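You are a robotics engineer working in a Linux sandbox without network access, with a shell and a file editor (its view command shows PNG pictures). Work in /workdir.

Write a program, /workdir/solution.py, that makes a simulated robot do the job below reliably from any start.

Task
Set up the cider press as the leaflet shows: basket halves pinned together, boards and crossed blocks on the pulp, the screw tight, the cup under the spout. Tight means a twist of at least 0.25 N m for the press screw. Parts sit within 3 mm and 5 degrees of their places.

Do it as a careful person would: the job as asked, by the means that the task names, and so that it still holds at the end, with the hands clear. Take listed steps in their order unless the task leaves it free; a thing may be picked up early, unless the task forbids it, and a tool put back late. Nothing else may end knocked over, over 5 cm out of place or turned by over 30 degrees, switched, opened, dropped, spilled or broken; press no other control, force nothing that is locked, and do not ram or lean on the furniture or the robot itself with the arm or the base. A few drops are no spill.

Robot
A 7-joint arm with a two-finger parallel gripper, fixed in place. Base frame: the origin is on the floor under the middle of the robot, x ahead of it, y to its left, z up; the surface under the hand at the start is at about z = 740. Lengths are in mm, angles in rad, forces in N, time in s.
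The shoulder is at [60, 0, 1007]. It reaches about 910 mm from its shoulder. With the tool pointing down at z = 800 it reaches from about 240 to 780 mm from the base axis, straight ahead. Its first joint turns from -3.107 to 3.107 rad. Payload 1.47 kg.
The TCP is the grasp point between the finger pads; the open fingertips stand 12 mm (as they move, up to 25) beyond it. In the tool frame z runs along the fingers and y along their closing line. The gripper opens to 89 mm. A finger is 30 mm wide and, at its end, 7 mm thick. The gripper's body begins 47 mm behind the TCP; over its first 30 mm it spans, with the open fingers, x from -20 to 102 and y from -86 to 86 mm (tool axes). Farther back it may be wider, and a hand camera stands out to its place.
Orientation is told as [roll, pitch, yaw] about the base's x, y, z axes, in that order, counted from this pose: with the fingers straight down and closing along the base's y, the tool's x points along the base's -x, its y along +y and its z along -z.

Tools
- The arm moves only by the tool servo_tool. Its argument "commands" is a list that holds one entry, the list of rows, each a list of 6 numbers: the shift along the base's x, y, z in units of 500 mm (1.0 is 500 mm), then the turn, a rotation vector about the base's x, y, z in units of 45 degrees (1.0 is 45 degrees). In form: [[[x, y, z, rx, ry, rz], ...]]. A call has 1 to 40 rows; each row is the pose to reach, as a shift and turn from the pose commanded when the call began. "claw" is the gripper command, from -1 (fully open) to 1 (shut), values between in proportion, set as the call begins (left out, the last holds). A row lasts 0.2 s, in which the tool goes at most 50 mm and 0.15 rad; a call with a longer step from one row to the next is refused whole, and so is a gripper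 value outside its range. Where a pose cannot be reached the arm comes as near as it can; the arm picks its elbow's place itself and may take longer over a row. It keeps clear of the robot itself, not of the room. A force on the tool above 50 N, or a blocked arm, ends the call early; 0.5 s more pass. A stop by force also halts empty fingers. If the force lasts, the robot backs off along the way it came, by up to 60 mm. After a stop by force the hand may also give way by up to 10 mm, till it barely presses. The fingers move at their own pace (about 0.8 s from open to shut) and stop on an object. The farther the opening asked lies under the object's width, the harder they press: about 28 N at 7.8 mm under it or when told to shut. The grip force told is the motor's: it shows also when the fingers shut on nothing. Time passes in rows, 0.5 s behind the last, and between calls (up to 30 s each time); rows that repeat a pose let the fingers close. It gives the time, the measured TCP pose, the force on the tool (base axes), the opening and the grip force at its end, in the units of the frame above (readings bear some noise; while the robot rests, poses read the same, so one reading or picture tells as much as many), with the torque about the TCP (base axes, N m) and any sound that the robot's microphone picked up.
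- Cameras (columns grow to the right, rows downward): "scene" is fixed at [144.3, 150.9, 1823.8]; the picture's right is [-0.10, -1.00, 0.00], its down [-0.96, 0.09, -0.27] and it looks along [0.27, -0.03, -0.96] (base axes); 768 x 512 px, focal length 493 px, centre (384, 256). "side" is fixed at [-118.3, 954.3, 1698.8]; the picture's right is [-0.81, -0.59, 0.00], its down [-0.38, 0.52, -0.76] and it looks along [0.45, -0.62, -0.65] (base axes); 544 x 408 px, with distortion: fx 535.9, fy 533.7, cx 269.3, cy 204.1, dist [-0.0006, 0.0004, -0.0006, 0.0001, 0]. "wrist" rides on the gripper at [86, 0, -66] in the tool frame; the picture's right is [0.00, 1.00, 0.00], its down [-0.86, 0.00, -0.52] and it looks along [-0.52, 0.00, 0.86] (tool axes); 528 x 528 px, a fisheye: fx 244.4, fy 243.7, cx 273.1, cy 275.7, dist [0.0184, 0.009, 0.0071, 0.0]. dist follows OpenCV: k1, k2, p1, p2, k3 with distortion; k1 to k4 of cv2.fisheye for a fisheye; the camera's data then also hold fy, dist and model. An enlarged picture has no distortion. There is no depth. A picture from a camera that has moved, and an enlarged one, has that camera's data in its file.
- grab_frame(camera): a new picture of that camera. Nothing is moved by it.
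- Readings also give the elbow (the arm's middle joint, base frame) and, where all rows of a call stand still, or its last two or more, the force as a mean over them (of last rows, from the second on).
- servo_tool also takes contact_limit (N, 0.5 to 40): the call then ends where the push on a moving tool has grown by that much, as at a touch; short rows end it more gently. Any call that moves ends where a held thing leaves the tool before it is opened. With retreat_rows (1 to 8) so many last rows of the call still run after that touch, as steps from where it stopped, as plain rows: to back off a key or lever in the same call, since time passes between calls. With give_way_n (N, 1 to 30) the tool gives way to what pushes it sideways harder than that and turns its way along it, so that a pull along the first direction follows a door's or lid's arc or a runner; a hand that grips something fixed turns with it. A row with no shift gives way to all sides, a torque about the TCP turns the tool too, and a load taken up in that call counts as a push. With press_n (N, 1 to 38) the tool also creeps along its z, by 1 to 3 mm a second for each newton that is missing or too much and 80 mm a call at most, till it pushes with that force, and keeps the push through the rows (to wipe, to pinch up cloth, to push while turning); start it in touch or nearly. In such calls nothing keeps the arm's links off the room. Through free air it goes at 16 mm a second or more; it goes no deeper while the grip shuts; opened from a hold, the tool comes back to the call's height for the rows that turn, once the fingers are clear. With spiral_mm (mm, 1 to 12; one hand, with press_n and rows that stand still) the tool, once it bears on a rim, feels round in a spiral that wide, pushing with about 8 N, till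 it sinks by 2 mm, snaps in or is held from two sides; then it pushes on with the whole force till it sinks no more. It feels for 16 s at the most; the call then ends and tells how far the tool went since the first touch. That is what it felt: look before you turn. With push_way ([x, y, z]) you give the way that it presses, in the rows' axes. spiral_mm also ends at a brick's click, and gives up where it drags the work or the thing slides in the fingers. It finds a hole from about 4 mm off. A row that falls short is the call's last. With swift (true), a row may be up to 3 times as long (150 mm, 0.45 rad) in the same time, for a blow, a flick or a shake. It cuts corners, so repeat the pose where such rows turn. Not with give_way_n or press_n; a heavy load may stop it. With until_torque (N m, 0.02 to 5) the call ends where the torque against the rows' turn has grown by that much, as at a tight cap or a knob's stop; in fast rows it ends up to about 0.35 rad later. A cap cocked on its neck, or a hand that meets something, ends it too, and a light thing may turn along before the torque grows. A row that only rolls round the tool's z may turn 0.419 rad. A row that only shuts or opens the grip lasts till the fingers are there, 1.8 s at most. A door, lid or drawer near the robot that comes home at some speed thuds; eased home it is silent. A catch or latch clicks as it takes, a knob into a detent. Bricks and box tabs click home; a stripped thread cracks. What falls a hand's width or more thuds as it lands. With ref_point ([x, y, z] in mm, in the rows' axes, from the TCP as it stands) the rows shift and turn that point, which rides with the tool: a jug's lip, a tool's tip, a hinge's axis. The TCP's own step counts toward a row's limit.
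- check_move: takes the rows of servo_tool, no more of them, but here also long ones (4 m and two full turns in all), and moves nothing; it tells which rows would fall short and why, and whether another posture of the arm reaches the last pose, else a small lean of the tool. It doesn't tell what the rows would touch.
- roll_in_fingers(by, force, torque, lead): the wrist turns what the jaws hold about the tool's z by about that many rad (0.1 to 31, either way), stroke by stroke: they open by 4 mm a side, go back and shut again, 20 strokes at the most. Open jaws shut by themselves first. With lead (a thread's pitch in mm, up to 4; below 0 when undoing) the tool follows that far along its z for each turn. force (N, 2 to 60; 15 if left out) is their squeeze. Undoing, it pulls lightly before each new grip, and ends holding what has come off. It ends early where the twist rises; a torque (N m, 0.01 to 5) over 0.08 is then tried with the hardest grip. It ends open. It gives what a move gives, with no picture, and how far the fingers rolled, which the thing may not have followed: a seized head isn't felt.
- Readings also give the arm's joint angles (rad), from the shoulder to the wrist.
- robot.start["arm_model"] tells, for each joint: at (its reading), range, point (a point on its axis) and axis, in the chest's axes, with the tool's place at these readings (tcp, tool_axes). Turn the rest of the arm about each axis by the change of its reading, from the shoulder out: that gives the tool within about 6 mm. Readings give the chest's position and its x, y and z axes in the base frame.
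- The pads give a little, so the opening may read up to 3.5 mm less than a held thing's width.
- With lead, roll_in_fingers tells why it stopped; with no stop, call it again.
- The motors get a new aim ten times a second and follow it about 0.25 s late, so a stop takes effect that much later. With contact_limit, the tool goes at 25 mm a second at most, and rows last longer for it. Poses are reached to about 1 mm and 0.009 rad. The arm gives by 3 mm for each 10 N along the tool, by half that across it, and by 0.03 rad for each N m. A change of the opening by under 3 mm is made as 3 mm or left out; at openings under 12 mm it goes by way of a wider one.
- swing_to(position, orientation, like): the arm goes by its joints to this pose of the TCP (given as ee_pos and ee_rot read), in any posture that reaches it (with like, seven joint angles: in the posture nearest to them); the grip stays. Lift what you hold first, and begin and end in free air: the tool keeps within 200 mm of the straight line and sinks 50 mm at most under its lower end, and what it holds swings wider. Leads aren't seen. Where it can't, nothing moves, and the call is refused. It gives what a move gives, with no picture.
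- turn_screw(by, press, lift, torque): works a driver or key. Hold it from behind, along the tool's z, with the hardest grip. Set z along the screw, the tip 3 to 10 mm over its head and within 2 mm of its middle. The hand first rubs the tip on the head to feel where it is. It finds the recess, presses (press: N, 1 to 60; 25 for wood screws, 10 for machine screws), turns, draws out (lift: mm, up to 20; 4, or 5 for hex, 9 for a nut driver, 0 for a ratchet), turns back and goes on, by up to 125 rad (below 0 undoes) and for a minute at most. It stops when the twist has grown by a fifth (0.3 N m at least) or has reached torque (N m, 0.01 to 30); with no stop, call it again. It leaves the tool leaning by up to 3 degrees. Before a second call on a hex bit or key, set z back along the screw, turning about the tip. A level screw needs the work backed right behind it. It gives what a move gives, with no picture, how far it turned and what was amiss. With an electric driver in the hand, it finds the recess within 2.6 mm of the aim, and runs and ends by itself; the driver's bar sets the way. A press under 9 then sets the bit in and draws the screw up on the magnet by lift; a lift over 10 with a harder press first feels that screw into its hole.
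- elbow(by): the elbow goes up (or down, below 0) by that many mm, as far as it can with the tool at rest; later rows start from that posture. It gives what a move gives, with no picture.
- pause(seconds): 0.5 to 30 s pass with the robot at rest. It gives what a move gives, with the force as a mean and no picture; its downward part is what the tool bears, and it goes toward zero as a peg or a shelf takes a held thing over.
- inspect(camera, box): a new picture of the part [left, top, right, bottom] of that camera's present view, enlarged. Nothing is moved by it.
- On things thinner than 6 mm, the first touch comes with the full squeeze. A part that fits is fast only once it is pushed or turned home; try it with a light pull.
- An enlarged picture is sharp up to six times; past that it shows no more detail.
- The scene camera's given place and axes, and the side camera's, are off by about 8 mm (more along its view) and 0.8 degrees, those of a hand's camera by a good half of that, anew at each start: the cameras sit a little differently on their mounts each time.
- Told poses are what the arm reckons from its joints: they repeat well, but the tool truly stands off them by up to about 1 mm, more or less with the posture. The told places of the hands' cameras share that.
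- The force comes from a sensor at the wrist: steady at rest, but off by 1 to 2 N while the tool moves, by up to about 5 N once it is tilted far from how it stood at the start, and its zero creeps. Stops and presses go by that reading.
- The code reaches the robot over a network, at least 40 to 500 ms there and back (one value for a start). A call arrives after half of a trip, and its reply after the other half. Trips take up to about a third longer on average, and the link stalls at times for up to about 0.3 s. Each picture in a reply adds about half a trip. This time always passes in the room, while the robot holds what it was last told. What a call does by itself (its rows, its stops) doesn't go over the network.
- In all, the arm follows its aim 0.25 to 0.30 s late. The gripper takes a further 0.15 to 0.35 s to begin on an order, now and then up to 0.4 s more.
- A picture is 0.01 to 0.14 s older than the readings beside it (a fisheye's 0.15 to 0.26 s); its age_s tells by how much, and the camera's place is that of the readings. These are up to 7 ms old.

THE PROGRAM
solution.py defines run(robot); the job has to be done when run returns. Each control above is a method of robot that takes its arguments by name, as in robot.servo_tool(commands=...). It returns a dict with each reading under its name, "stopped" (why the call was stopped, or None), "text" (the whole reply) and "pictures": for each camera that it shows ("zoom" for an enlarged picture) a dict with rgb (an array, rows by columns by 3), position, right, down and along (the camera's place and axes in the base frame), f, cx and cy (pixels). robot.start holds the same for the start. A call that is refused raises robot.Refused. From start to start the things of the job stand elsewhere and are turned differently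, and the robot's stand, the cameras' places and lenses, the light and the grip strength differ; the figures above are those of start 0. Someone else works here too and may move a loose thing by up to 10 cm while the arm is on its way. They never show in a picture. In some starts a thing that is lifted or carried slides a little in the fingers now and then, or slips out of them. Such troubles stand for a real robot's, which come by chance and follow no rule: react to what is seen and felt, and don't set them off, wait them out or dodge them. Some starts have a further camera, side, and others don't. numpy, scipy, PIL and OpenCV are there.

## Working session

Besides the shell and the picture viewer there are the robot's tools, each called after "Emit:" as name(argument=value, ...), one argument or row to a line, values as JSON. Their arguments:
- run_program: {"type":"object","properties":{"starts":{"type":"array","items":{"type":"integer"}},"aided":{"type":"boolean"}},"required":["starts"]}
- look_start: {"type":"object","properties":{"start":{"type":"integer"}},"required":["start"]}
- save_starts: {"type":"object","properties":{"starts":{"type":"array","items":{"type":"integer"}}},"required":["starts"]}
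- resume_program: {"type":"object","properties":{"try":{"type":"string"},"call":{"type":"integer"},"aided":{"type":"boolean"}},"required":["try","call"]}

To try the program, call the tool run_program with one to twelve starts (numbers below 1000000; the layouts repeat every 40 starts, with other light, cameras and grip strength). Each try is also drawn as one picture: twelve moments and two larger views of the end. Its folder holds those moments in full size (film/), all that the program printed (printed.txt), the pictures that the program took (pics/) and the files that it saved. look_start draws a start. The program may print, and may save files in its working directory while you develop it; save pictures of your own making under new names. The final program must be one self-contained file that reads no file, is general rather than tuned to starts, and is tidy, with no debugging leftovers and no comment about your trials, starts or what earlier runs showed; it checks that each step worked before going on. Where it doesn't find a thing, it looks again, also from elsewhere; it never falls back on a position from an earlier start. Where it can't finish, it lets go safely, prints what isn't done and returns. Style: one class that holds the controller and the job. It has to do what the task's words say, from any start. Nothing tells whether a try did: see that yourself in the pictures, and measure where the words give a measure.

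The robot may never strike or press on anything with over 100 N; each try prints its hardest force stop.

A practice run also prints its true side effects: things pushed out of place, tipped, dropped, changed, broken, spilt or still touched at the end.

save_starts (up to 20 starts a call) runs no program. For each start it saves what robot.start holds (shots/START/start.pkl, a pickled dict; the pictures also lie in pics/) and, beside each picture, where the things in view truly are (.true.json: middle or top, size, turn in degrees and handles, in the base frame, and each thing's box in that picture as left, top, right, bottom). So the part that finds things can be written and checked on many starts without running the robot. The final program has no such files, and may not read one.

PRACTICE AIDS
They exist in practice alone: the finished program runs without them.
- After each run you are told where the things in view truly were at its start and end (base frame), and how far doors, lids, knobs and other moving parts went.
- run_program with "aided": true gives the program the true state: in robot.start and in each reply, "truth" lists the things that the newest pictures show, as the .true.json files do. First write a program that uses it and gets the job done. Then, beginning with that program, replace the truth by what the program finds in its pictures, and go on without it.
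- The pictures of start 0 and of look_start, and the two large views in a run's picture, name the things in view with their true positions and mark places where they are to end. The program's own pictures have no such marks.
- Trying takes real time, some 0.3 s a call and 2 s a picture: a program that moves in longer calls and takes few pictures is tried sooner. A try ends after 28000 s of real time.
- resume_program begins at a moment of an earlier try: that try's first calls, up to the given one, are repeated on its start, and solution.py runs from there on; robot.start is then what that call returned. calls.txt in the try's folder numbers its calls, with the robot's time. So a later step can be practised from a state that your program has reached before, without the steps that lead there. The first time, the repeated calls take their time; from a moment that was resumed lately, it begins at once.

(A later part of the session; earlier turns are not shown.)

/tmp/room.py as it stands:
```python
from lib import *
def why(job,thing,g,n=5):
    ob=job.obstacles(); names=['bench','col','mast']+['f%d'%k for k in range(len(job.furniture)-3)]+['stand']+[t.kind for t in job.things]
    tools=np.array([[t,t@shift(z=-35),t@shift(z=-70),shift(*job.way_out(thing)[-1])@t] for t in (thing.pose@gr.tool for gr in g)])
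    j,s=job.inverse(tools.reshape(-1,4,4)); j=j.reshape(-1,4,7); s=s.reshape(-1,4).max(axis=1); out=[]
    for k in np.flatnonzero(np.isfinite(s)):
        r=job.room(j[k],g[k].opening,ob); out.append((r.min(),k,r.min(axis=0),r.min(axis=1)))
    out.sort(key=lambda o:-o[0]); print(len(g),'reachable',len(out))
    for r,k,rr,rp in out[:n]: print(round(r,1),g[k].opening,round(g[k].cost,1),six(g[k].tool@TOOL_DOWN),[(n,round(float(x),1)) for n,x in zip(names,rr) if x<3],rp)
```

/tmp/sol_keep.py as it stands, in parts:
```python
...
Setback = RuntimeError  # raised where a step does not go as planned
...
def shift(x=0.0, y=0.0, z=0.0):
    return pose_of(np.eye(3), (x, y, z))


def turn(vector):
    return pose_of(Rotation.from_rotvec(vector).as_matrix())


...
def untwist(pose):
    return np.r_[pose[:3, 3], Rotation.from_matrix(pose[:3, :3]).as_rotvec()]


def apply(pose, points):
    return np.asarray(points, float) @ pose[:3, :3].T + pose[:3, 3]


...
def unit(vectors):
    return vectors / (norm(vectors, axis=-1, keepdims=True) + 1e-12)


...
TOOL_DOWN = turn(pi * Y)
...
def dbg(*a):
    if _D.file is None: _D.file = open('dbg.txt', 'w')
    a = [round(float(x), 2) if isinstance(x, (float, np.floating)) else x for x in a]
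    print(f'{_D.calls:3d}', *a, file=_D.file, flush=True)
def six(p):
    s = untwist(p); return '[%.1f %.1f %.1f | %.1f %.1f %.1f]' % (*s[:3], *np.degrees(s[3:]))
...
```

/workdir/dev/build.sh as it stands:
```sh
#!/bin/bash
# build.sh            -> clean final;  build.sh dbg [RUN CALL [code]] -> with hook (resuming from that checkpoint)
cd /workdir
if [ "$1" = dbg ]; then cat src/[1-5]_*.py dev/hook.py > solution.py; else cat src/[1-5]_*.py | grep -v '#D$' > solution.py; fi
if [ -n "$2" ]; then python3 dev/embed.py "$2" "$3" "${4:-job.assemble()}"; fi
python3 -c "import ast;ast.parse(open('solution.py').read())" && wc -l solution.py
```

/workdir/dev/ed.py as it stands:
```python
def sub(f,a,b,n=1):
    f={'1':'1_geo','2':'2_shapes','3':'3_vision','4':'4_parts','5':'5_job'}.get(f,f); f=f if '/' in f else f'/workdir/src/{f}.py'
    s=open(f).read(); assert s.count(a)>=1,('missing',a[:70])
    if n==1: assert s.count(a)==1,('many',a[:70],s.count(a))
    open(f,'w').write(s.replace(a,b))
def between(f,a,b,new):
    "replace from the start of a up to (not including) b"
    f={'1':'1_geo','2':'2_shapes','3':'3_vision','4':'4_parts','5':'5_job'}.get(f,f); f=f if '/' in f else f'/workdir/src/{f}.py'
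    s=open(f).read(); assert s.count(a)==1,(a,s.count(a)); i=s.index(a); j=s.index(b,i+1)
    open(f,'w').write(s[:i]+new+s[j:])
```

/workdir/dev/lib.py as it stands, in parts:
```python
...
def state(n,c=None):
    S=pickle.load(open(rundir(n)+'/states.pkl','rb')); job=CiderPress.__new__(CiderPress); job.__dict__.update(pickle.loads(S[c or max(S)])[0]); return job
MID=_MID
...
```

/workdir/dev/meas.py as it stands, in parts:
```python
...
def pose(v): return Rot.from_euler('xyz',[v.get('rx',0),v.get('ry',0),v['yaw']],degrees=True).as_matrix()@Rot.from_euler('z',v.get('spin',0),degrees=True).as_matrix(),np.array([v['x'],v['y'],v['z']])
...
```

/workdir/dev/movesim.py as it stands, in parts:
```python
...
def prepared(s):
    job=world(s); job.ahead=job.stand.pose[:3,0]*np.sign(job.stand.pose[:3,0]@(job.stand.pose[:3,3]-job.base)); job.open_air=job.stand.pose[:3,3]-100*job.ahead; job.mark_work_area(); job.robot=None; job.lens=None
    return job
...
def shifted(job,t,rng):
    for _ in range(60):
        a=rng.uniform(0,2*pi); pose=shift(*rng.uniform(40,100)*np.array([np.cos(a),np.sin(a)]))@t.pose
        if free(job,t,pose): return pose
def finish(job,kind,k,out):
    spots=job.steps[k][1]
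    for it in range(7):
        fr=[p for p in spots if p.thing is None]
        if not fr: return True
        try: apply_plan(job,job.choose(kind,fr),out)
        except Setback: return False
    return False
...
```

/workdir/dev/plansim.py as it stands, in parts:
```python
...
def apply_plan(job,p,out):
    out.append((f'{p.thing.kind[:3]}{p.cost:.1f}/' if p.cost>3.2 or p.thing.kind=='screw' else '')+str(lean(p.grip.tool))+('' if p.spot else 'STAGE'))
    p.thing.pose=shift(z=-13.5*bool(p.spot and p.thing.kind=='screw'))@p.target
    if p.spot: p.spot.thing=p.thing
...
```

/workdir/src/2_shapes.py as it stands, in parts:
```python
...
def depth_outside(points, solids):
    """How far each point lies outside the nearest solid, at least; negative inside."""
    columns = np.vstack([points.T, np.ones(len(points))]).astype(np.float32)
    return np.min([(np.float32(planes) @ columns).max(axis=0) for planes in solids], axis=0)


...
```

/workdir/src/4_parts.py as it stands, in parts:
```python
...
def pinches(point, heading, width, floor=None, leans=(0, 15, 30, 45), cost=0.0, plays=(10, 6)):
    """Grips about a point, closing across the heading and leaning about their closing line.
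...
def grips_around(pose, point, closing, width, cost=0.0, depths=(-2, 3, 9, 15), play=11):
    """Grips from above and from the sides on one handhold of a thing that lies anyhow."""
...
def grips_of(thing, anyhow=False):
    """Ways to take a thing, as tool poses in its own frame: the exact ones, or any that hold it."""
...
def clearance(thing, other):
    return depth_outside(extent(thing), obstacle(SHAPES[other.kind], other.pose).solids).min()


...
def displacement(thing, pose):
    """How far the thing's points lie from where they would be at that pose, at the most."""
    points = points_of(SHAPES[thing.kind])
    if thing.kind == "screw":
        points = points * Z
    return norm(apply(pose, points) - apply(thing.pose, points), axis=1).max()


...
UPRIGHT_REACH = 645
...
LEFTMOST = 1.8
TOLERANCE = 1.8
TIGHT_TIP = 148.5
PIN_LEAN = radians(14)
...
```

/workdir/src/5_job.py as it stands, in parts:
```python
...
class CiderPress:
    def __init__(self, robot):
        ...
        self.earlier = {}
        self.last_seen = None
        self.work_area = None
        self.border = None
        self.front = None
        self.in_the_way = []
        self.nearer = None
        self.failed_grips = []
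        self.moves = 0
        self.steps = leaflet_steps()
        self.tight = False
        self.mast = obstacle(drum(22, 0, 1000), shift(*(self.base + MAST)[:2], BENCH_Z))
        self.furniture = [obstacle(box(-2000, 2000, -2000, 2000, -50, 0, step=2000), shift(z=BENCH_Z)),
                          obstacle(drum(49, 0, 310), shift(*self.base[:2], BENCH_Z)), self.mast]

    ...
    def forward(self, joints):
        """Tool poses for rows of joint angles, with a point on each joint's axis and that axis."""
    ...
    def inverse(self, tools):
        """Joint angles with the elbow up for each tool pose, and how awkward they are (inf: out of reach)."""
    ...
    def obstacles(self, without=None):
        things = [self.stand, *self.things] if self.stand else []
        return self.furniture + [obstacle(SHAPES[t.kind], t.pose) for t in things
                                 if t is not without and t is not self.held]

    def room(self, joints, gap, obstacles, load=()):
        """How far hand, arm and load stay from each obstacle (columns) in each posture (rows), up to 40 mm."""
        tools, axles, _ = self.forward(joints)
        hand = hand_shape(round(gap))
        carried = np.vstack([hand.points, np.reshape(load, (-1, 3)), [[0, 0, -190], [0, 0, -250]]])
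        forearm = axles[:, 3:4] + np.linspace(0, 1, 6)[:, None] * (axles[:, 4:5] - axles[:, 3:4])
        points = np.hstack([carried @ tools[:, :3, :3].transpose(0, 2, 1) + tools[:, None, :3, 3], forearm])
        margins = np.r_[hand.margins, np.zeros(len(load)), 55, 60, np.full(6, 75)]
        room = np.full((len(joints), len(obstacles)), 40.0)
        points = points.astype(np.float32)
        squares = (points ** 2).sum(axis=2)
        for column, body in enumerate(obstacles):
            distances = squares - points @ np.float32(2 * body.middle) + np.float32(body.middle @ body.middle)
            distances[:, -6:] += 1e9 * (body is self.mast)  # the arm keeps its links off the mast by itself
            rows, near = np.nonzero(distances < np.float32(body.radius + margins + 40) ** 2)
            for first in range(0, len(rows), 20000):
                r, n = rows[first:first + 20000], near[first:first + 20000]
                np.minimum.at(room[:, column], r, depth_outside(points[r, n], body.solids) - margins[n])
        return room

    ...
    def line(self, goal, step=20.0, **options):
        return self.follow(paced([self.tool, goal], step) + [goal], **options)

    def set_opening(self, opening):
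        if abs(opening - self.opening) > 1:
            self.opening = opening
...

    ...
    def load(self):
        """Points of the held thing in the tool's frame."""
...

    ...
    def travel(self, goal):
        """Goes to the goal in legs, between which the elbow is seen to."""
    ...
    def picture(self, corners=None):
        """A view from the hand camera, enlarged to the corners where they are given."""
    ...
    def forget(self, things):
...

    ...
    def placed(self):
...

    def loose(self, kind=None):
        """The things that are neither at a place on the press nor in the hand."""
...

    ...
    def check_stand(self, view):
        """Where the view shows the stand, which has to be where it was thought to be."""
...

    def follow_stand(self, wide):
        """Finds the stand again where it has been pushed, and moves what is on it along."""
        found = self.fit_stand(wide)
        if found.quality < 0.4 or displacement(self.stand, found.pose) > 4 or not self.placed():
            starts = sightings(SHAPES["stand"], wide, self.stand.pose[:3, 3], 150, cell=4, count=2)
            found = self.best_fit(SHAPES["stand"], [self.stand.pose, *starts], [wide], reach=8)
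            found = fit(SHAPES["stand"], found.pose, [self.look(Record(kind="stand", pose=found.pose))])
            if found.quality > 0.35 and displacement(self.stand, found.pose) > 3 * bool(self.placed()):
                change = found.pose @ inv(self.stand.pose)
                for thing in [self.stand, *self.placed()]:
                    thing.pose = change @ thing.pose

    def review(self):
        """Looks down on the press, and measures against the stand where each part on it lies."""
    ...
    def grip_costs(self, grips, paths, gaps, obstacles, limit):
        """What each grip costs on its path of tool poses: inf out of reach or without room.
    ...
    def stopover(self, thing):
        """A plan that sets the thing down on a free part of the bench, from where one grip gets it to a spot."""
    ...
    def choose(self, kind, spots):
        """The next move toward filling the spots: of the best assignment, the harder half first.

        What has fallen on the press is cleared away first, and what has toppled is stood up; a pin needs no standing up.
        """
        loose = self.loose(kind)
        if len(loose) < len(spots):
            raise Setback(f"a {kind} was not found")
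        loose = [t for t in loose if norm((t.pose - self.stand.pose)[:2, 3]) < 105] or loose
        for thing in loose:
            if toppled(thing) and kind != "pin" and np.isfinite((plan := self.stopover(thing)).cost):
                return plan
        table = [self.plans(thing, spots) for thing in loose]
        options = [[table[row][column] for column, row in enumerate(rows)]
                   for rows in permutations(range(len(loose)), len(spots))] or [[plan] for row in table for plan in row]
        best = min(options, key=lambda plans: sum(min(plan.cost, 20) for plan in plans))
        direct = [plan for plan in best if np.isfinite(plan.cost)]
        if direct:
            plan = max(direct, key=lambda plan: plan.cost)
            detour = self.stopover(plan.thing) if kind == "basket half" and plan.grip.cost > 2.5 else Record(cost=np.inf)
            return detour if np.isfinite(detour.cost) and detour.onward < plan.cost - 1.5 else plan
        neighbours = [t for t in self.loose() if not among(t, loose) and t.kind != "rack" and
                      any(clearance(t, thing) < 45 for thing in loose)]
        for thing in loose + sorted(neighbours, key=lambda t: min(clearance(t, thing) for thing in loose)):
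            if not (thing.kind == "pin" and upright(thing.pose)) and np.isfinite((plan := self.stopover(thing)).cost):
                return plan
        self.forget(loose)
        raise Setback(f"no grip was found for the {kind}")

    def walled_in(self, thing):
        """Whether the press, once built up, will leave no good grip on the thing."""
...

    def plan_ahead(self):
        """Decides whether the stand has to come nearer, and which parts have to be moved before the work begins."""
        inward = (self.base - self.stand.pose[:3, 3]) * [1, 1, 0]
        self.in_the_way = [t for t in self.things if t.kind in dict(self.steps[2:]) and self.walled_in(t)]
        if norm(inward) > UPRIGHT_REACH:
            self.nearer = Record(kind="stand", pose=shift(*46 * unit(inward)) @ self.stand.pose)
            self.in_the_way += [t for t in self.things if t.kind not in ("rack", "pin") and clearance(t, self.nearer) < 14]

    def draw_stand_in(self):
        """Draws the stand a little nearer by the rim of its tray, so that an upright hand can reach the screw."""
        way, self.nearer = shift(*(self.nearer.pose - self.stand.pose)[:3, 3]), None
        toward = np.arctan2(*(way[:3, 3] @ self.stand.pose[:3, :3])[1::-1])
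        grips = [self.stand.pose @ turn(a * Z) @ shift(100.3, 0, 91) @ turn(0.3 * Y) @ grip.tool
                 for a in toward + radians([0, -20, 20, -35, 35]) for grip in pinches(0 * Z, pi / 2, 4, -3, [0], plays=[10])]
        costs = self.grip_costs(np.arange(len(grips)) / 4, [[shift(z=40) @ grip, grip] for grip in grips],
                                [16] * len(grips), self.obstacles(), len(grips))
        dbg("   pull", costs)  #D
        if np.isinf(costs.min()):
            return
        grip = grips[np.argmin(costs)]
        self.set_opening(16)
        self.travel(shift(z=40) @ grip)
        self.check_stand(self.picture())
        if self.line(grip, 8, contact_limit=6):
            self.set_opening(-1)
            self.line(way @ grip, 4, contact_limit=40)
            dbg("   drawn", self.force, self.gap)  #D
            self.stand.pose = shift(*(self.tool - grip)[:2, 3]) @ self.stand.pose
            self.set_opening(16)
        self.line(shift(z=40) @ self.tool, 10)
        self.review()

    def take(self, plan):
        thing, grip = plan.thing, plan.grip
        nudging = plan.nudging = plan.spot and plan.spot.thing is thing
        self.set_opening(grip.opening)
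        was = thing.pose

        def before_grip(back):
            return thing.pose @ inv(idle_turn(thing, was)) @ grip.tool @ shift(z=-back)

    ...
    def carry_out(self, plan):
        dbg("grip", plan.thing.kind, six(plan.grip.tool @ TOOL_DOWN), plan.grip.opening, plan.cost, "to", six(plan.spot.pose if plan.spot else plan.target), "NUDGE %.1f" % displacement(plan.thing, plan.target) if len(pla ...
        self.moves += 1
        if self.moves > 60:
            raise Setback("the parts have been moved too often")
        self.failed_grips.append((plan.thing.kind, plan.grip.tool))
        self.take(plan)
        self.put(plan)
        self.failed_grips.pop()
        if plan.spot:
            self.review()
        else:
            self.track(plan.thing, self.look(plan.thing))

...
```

View /workdir/runs/036_start132/film.png

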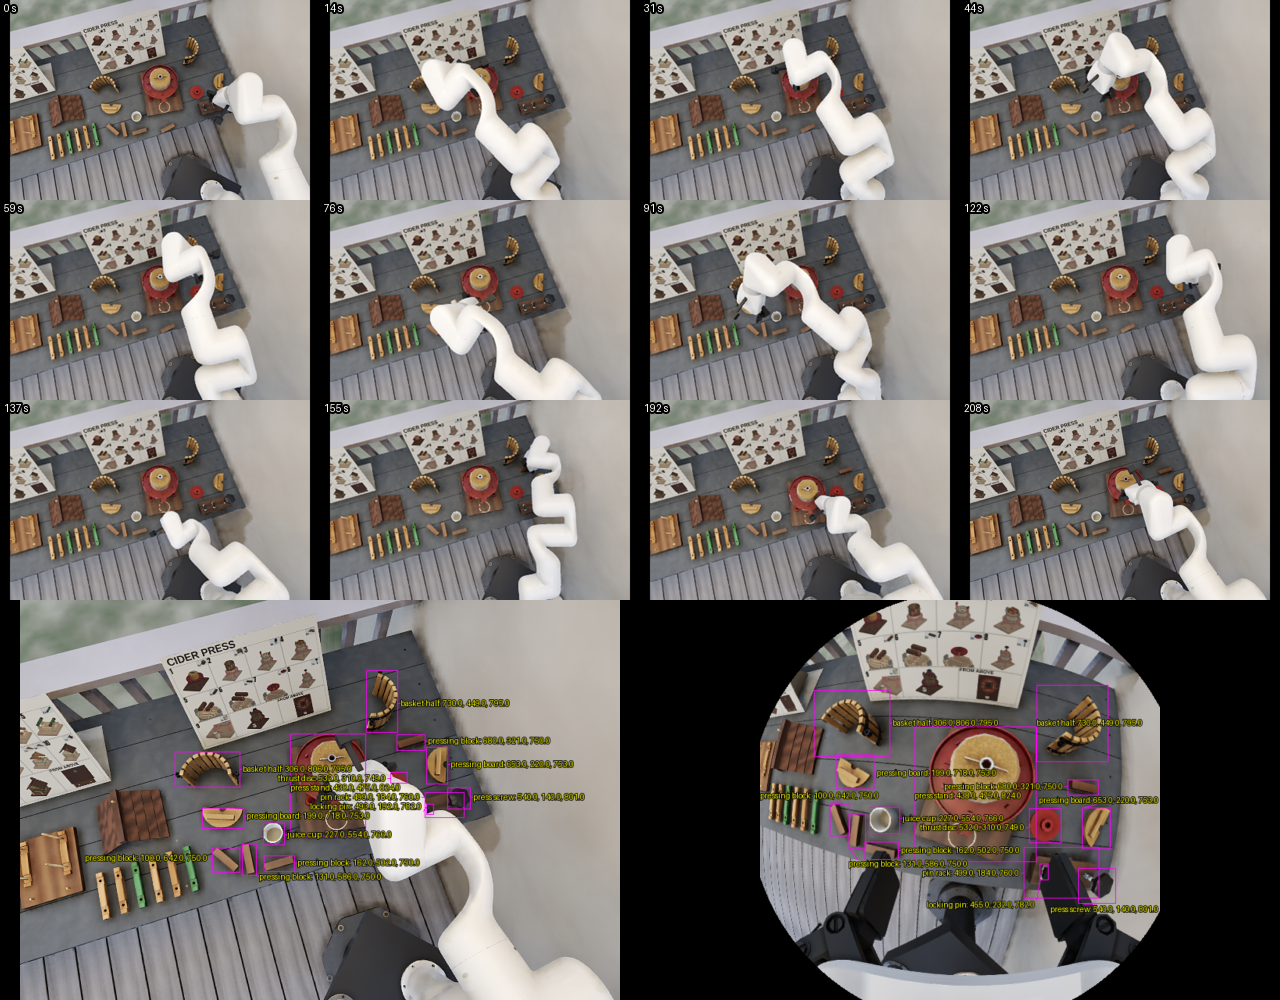

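```bash
cd /workdir; sed -n 92,108p runs/036_start132/calls.txt | tr '\n' ';'; ls runs/036_start132/film
```

```text
92 168.0 s servo_tool;93 172.3 s servo_tool;94 176.0 s servo_tool;95 180.1 s servo_tool;96 180.2 s grab_frame;97 183.0 s servo_tool;98 185.1 s servo_tool;99 192.1 s servo_tool;100 194.4 s servo_tool;101 196.7 s servo_tool;102 198.9 s servo_tool;103 202.0 s servo_tool;104 205.1 s servo_tool;105 206.6 s swing_to;106 206.7 s grab_frame;107 207.3 s inspect;108 207.6 s inspect;00_0s.png
01_14s.png
02_31s.png
03_44s.png
04_59s.png
05_76s.png
06_91s.png
07_122s.png
08_137s.png
09_155s.png
10_192s.png
11_208s.png
```

Emit:
run_program(
  starts=[172],
  aided=true,
)

```text
start 172: the program ran to its end; ended at 166 s after 80 calls; force stops 0; side effects: none; picture: runs/037_start172/film.png
truly, at the start (base frame, mm): press stand middle [437.0, 507.0, 824.0], turned -51.0 degrees; basket half middle [306.0, 806.0, 795.0], turned -61.0 degrees; pressing board middle [199.0, 718.0, 753.0], turned 115.0 degrees; basket half middle [730.0, 449.0, 795.0], turned -163.0 degrees; pressing board middle [653.0, 220.0, 753.0], turned 20.0 degrees; pressing block middle [254.0, 368.0, 750.0], turned 55.0 degrees; pressing block middle [162.0, 502.0, 750.0], turned 44.0 degrees; pressing block middle [131.0, 586.0, 750.0], turned -48.0 degrees; pressing block middle [100.0, 642.0, 750.0], turned -11.0 degrees; thrust disc middle [532.0, 310.0, 749.0], turned -123.0 degrees; locking pin middle [455.0, 232.0, 782.0], turned -48.0 degrees; locking pin middle [493.0, 192.0, 782.0], turned -48.0 degrees; juice cup middle [227.0, 554.0, 766.0], turned -24.0 degrees; press screw middle [540.0, 140.0, 801.0], turned -48.0 degrees; pin rack middle [499.0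, 184.0, 760.0], turned -48.0 degrees
truly, at the end (base frame, mm): press stand middle [395.0, 444.0, 824.0], turned -54.0 degrees; basket half middle [306.0, 806.0, 795.0], turned -61.0 degrees; pressing board middle [199.0, 718.0, 753.0], turned 115.0 degrees; basket half middle [730.0, 449.0, 795.0], turned -163.0 degrees; pressing board middle [653.0, 220.0, 753.0], turned 20.0 degrees; pressing block middle [680.0, 320.0, 750.0], turned -135.0 degrees; pressing block middle [162.0, 502.0, 750.0], turned 44.0 degrees; pressing block middle [131.0, 586.0, 750.0], turned -48.0 degrees; pressing block middle [100.0, 642.0, 750.0], turned -11.0 degrees; thrust disc middle [532.0, 310.0, 749.0], turned -123.0 degrees; locking pin middle [455.0, 232.0, 782.0], turned -48.0 degrees; locking pin middle [493.0, 192.0, 782.0], turned -48.0 degrees; juice cup middle [227.0, 554.0, 766.0], turned -24.0 degrees; press screw middle [540.0, 140.0, 801.0], turned -48.0 degrees; pin rack middle [499.0, 184.0, 760.0], turned -48.0 degrees
```

```bash
cd /workdir/dev; export OMP_NUM_THREADS=1; cat > /tmp/e.py <<'E'
from ed import *
sub('5','''            if found.quality > 0.35 and displacement(self.stand, found.pose) > 3 * bool(self.placed()):
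                change = found.pose @ inv(self.stand.pose)
                for thing in [self.stand, *self.placed()]:
                    thing.pose = change @ thing.pose
''','''            way = displacement(self.stand, found.pose) * (found.quality > 0.35)
            if way > 3 * bool(self.placed()):
                self.note_pushed(found.pose @ inv(self.stand.pose))
            if way > 25 and not self.tight:
                self.plan_ahead()

    def note_pushed(self, change):
        for thing in [self.stand, *self.placed()]:
            thing.pose = change @ thing.pose
''')
between('5','    def plan_ahead(','    def take(self','''    def plan_ahead(self):
        """Decides whether the stand has to come nearer, and which parts have to be moved out of the way first."""
        inward = (self.base - self.stand.pose[:3, 3]) * [1, 1, 0]
        self.in_the_way = [t for t in self.loose() if t.kind in dict(self.steps[2:]) and self.walled_in(t)]
        self.nearer = None
        if norm(inward) > UPRIGHT_REACH:
            ahead = max(46, norm(inward) - UPRIGHT_REACH - 10) * unit(inward)
            places = [Record(kind="stand", pose=shift(*ahead + aside * np.cross(Z, ahead)) @ self.stand.pose)
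                      for aside in (0, 0.4, -0.4, 0.8, -0.8)]
            self.nearer = max(places, key=lambda place: min([5] + [clearance(t, place) for t in self.loose("rack")]))
            self.in_the_way += [t for t in self.loose()
                                if t.kind not in ("rack", "pin") and clearance(t, self.nearer) < 14]

    def rim_grip(self, toward):
        """The best grip on the rim of the stand's tray on that side, if there is any."""
        grips = [(abs(aside) / 25 + lean, self.stand.pose @ turn((toward + radians(aside)) * Z) @ shift(100.3, 0, 91)
                  @ turn(lean * Y) @ grip.tool) for aside in (0, -20, 20, -35, 35) for lean in (0.3, 0.55, 0.8)
                 for grip in pinches(0 * Z, pi / 2, 4, -3, [0], plays=[10])]
        costs = self.grip_costs([cost for cost, _ in grips], [[tool @ shift(z=-40), tool] for _, tool in grips],
                                [16] * len(grips), self.obstacles(), len(grips))
        dbg("   pull", np.argmin(costs), costs.min())  #D
        return grips[np.argmin(costs)][1] if np.isfinite(costs.min()) else None

    def draw_stand_in(self):
        """Draws the stand a little nearer by the rim of its tray, so that an upright hand can reach the screw."""
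        way = (self.nearer.pose - self.stand.pose)[:3, 3]
        grip = self.rim_grip(np.arctan2(*(way @ self.stand.pose[:3, :3])[1::-1]))
        if grip is None:
            self.nearer = None
            return
        self.set_opening(16)
        self.travel(grip @ shift(z=-40))
        self.check_stand(self.picture())
        if not self.line(grip, 8, contact_limit=6):
            raise Setback("the fingers met something on their way to the tray")
        self.set_opening(-1)
        self.line(shift(*way) @ grip, 4, contact_limit=40)
        dbg("   drawn", self.force, self.gap)  #D
        self.note_pushed(shift(*(self.tool - grip)[:2, 3]))
        self.nearer = None
        self.set_opening(16)
        self.line(self.tool @ shift(z=-40), 10)
        self.review()

''')
E
PYTHONPATH=.:$PYTHONPATH python3 /tmp/e.py; cat > standsim.py <<'E'
# standsim.py first last: the other person shifts the stand before the first half goes in
import sys; sys.path.insert(0,'/workdir/dev'); from movesim import *
def whole(job,out):
    job.plan_ahead()
    for t in job.in_the_way:
        p=job.stopover(t); out.append('early-'+t.kind[:3])
        if np.isfinite(p.cost): apply_plan(job,p,out)
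        else: out.append('NOSTOP')
    if job.nearer:
        way=(job.nearer.pose-job.stand.pose)[:3,3]; g=job.rim_grip(np.arctan2(*(way@job.stand.pose[:3,:3])[1::-1]))
        out.append('PULL%.0f'%norm(way)+('' if g is not None else 'NOGRIP')+'RACK'*int(clearance(job.loose('rack')[0],job.nearer)<3))
        if g is not None: job.stand.pose=job.nearer.pose
        job.nearer=None
    for k,(kind,spots) in enumerate(job.steps):
        if not finish(job,kind,k,out): return kind
if __name__=='__main__':
  bad=[]
  for s in range(int(sys.argv[1]),int(sys.argv[2])):
    rng=np.random.default_rng(s+100)
    for n in range(int(sys.argv[3])):
        job=prepared(s); pose=shifted(job,job.stand,rng)
        if pose is None: print(s,'stuck'); break
        d=(pose-job.stand.pose)[:3,3]; job.stand.pose=pose; before=pickle.dumps(job); out=[]; r=norm(pose[:2,3]-job.base[:2]); f=whole(job,out)
        print(s,'r%.0f'%r,'d(%.0f %.0f)'%(d@job.ahead,d@np.cross(Z,job.ahead)),[o for o in out if o[0] in 'eNP' or 'STAGE' in o],'FAIL '+f if f else '',flush=True)
        if f: bad.append((s,before))
  pickle.dump(bad,open(f'/tmp/sbad{sys.argv[1]}.pkl','wb'))
E
(python3 standsim.py 0 20 2 > /tmp/ss0.txt 2>&1 &) ; (python3 standsim.py 20 40 2 > /tmp/ss1.txt 2>&1 &); sleep 570; cat /tmp/ss0.txt /tmp/ss1.txt | wc -l;  cat /tmp/ss0.txt /tmp/ss1.txt | grep "FAIL\|NO\|RACK\|stuck\|Error" | cut -c1-170
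```

```text
36
0 stuck
4 stuck
5 stuck
7 r650 d(28 33) ['early-bas', 'NOSTOP', 'early-blo', '0STAGE', 'PULL46', 'scr4.6/90STAGE'] 
7 stuck
8 stuck
    out.append('PULL%.0f'%norm(way)+('' if g is not None else 'NOGRIP')+'RACK'*int(clearance(job.loose('rack')[0],job.nearer)<3))
IndexError: list index out of range
21 stuck
    out.append('PULL%.0f'%norm(way)+('' if g is not None else 'NOGRIP')+'RACK'*int(clearance(job.loose('rack')[0],job.nearer)<3))
IndexError: list index out of range
```

```bash
cd /workdir/dev; export OMP_NUM_THREADS=1; pkill -f standsim; cut -d' ' -f1,2 /tmp/ss0.txt | tr '\n' ';'; cut -d' ' -f1,2 /tmp/ss1.txt | tr '\n' ';'; sed -i "s/int(clearance(job.loose('rack')\[0\],job.nearer)<3)/sum(int(clearance(t,job.nearer)<3) for t in job.loose('rack'))/" standsim.py; (python3 standsim.py 9 20 2 > /tmp/ss0.txt 2>&1 &) ; (python3 standsim.py 23 40 2 > /tmp/ss1.txt 2>&1 &); sleep 500; cat /tmp/ss0.txt /tmp/ss1.txt | wc -l;  cat /tmp/ss0.txt /tmp/ss1.txt | grep "FAIL\|NO\|RACK\|Error" | cut -c1-170
```

```text
0 stuck;1 r571;1 r582;2 r545;2 r485;3 r639;3 r642;4 stuck;5 stuck;6 r571;6 r583;7 r650;7 stuck;8 stuck;Traceback (most; ; ; ; ; ; ;IndexError: list;20 r670;20 r671;21 stuck;22 r471;22 r427;23 r608;Traceback (most; ; ; ; ; ; ;IndexError: list;49
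```

```bash
cd /workdir/dev; export OMP_NUM_THREADS=1; cat > /tmp/t.py <<'E'
exec(open('/tmp/room.py').read())
job=state('35_96',326)
b=job.loose('block')[0]
for a in (-.6,-.4,.4,.6):
    g=[x for y in (-32,32) for x in grips_around(b.pose,(0,y,10),turn(a*Z)[:3,0],22,3,(3,7),32)]
    print(a); why(job,b,g,2)
for s,k,i,pk in pickle.load(open('/tmp/bad20.pkl','rb'))[2:]:
    job=pickle.loads(pk); t=job.things[i]; print(s,t.kind); why(job,t,grips_of(t),2); why(job,t,grips_of(t,True),2)
E
PYTHONPATH=.:$PYTHONPATH python3 /tmp/t.py | cut -c1-260
```

```text
-0.6
360 reachable 38
-14.5 54 4.6 [-1.9 -34.8 31.7 | 9.8 5.2 -124.1] [('basket half', -5.0), ('block', -3.6), ('basket half', -5.0), ('pin', -14.5), ('block', 0.3)] [-14.46   0.25  19.38   2.44]
-17.1 54 5.7 [-7.0 -42.2 30.2 | 9.8 5.2 -124.1] [('basket half', -6.4), ('board', 2.0), ('block', -1.0), ('basket half', -6.4), ('board', 2.0), ('pin', -17.1), ('block', -3.2)] [-17.07  -3.2   16.24  -1.11]
-0.4
360 reachable 28
-16.6 54 4.6 [-1.3 -35.2 31.7 | 8.9 5.9 -112.7] [('basket half', -5.1), ('block', -3.6), ('basket half', -5.0), ('pin', -16.6), ('block', -3.1)] [-16.64  -1.88   9.29  -1.45]
-19.7 54 5.7 [-4.8 -43.3 30.2 | 8.9 5.9 -112.7] [('basket half', -6.5), ('board', 1.9), ('block', -2.2), ('basket half', -6.5), ('board', 1.9), ('pin', -19.7), ('block', -7.9)] [-19.72  -3.28   4.51  -2.85]
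0.4
360 reachable 110
-36.4 54 5.3 [-1.2 -29.2 29.8 | 17.7 -11.7 111.8] [('stand', -16.0), ('basket half', -15.0), ('board', -6.6), ('block', -26.4), ('block', -8.4), ('basket half', -15.0), ('board', -6.6), ('pin', -33.6), ('block', -36.4)] [-36.36 -12.92  -8.63 -11.74]
-36.4 54 5.3 [-1.2 -29.2 29.8 | 10.5 15.9 -66.5] [('basket half', -15.0), ('board', -6.6), ('block', -26.4), ('block', -8.5), ('basket half', -15.0), ('board', -6.6), ('pin', -33.6), ('block', -36.4)] [-36.37 -12.92   0.16 -11.74]
0.6
360 reachable 68
-40.9 54 4.7 [3.8 -37.6 30.8 | 19.5 -10.3 123.2] [('stand', -11.6), ('basket half', -9.5), ('board', -1.1), ('block', -20.9), ('block', -11.1), ('basket half', -9.5), ('board', -1.1), ('pin', -25.4), ('block', -40.9)] [-40.92  -7.45   3.35  -6.95]
-40.9 54 4.7 [3.8 -37.6 30.8 | 8.7 16.6 -55.1] [('stand', 1.4), ('basket half', -9.5), ('board', -1.1), ('block', -20.9), ('block', -11.2), ('basket half', -9.5), ('board', -1.1), ('pin', -25.4), ('block', -40.9)] [-40.92  -7.46   3.4   -6.33]
27 basket half
324 reachable 96
8.1 29 1.8 [40.2 -53.3 108.9 | -0.0 -0.0 -143.0] [] [ 8.08  9.63 40.    9.63]
7.5 29 1.5 [66.8 -2.9 111.9 | 11.8 -11.8 89.4] [] [ 7.49  8.43 40.    9.62]
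7920 reachable 2200
6.2 24 3.2 [3.4 -67.5 128.9 | -0.0 -0.0 -169.5] [] [ 6.23 24.42 30.59 24.42]
5.3 24 2.1 [12.2 -65.9 128.9 | -0.0 -0.0 -169.5] [] [ 5.34 29.35 39.58 29.35]
28 board
98 reachable 0
2160 reachable 0
```

```bash
cd /workdir/dev; export OMP_NUM_THREADS=1; cat > /tmp/t.py <<'E'
exec(open('/tmp/room.py').read())
job=state('35_96',326)
print(job.model.points, job.model.axes, job.model.at, job.model.tool[:3,3])
b=job.loose('block')[0]
g=[x for x in grips_of(b,True) if norm(untwist(x.tool@TOOL_DOWN)[:3]-[0,-36.2,36.6])<.2]
for x in g[:2]:
    tool=b.pose@x.tool; j,s=job.inverse([tool]); t,ax,_=job.forward(j); print(j,ax[0,3:])
    sol=[s for o in job.obstacles(b)[6:] for s in o.solids]
    print(depth_outside(ax[0,3]+np.linspace(0,1,6)[:,None]*(ax[0,4]-ax[0,3]),sol), depth_outside(apply(tool,[[0,0,-190],[0,0,-250]]),sol))
E
PYTHONPATH=.:$PYTHONPATH python3 /tmp/t.py | cut -c1-260
```

```text
[[  59.9    0.  1007. ]
 [  59.9    0.  1007. ]
 [  39.5  -15.1 1298.9]
 [  81.5   16.  1303.5]
 [ 363.2  224.8 1285.6]
 [ 363.2  224.8 1285.6]
 [ 424.3  270.1 1188.6]] [[ 0.    0.    1.  ]
 [-0.6   0.8   0.  ]
 [-0.07 -0.05  1.  ]
 [-0.6   0.8   0.  ]
 [ 0.77  0.57 -0.27]
 [-0.6   0.8   0.  ]
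 [ 0.    0.   -1.  ]] [ 0.64 -0.09  0.    1.93  0.    1.3  -2.5 ] [ 424.3  270.1 1038.8]
[[ 1.27  1.21  0.    0.72  0.09  1.07 -0.53]] [[ 147.09  279.65 1060.19]
 [ 250.49  611.42 1010.1 ]
 [ 250.49  611.42 1010.1 ]
 [ 272.94  697.27  924.55]]
[176.96 134.52 106.55  85.13  72.4   60.9 ] [60.84 89.9 ]
[[1.27 1.21 0.   0.72 0.09 1.07 2.61]] [[ 147.08  279.64 1060.23]
 [ 250.46  611.41 1010.1 ]
 [ 250.46  611.41 1010.1 ]
 [ 272.91  697.27  924.55]]
[176.96 134.54 106.57  85.15  72.42  60.9 ] [60.84 89.9 ]
```

```bash
cd /workdir/dev; export OMP_NUM_THREADS=1; cat > /tmp/e.py <<'E'
from ed import *
sub('5','np.full(6, 75)]','np.full(6, self.berth)]')
sub('5','''        self.moves = 0
''','''        self.moves = 0
        self.berth = WIDE_BERTH
''')
sub('5','''        self.forget(loose)
        raise Setback(f"no grip''','''        self.forget(loose)
        self.berth = NARROW_BERTH
        raise Setback(f"no grip''')
sub('5','''        self.failed_grips.pop()
''','''        self.failed_grips.pop()
        self.berth = WIDE_BERTH
''')
sub('4','''TOLERANCE = 1.8
''','''# How far the forearm's axis keeps from things: as a rule, and where that leaves no grip.
WIDE_BERTH, NARROW_BERTH = 75, 55
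TOLERANCE = 1.8
''')
E
PYTHONPATH=.:$PYTHONPATH python3 /tmp/e.py; sed -i 's/job.__dict__.update(pickle.loads(S\[c or max(S)\])\[0\]); return job/job.berth=75; job.__dict__.update(pickle.loads(S[c or max(S)])[0]); return job/' lib.py; cat > /tmp/t.py <<'E'
from lib import *
job=state('35_96',326); job.berth=55
p=job.choose('block',[s for s in job.spots('block') if not s.thing]); print(p.cost,p.spot is not None,six(p.target),six(p.grip.tool@TOOL_DOWN))
E
PYTHONPATH=.:$PYTHONPATH python3 /tmp/t.py; ./build.sh dbg
cat > summary.sh <<'E'
#!/bin/bash
cd /workdir; export OMP_NUM_THREADS=1; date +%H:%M; python3 dev/final.py $1 | grep '!\|far\|?\| y[-0-9]\| t[0-9]'
for d in runs/$(printf %03d $1)_*; do echo -n "$(basename $d | cut -c10-): "; grep "SETBACK\|HARD\|INJECT\|Traceback\|drawn" $d/dbg.txt | sed 's/SETBACK //; s/the //g; s/  */ /g' | cut -c1-70 | tr '\n' ';'; echo " nudges $(grep -c NUDGE $d/dbg.txt)"; done
E
chmod +x summary.sh
```

```text
7.051308390234574 False [520.0 260.0 740.0 | -0.0 -0.0 -135.0] [0.0 -36.2 36.6 | 7.1 7.1 -89.8]
2186 solution.py
```

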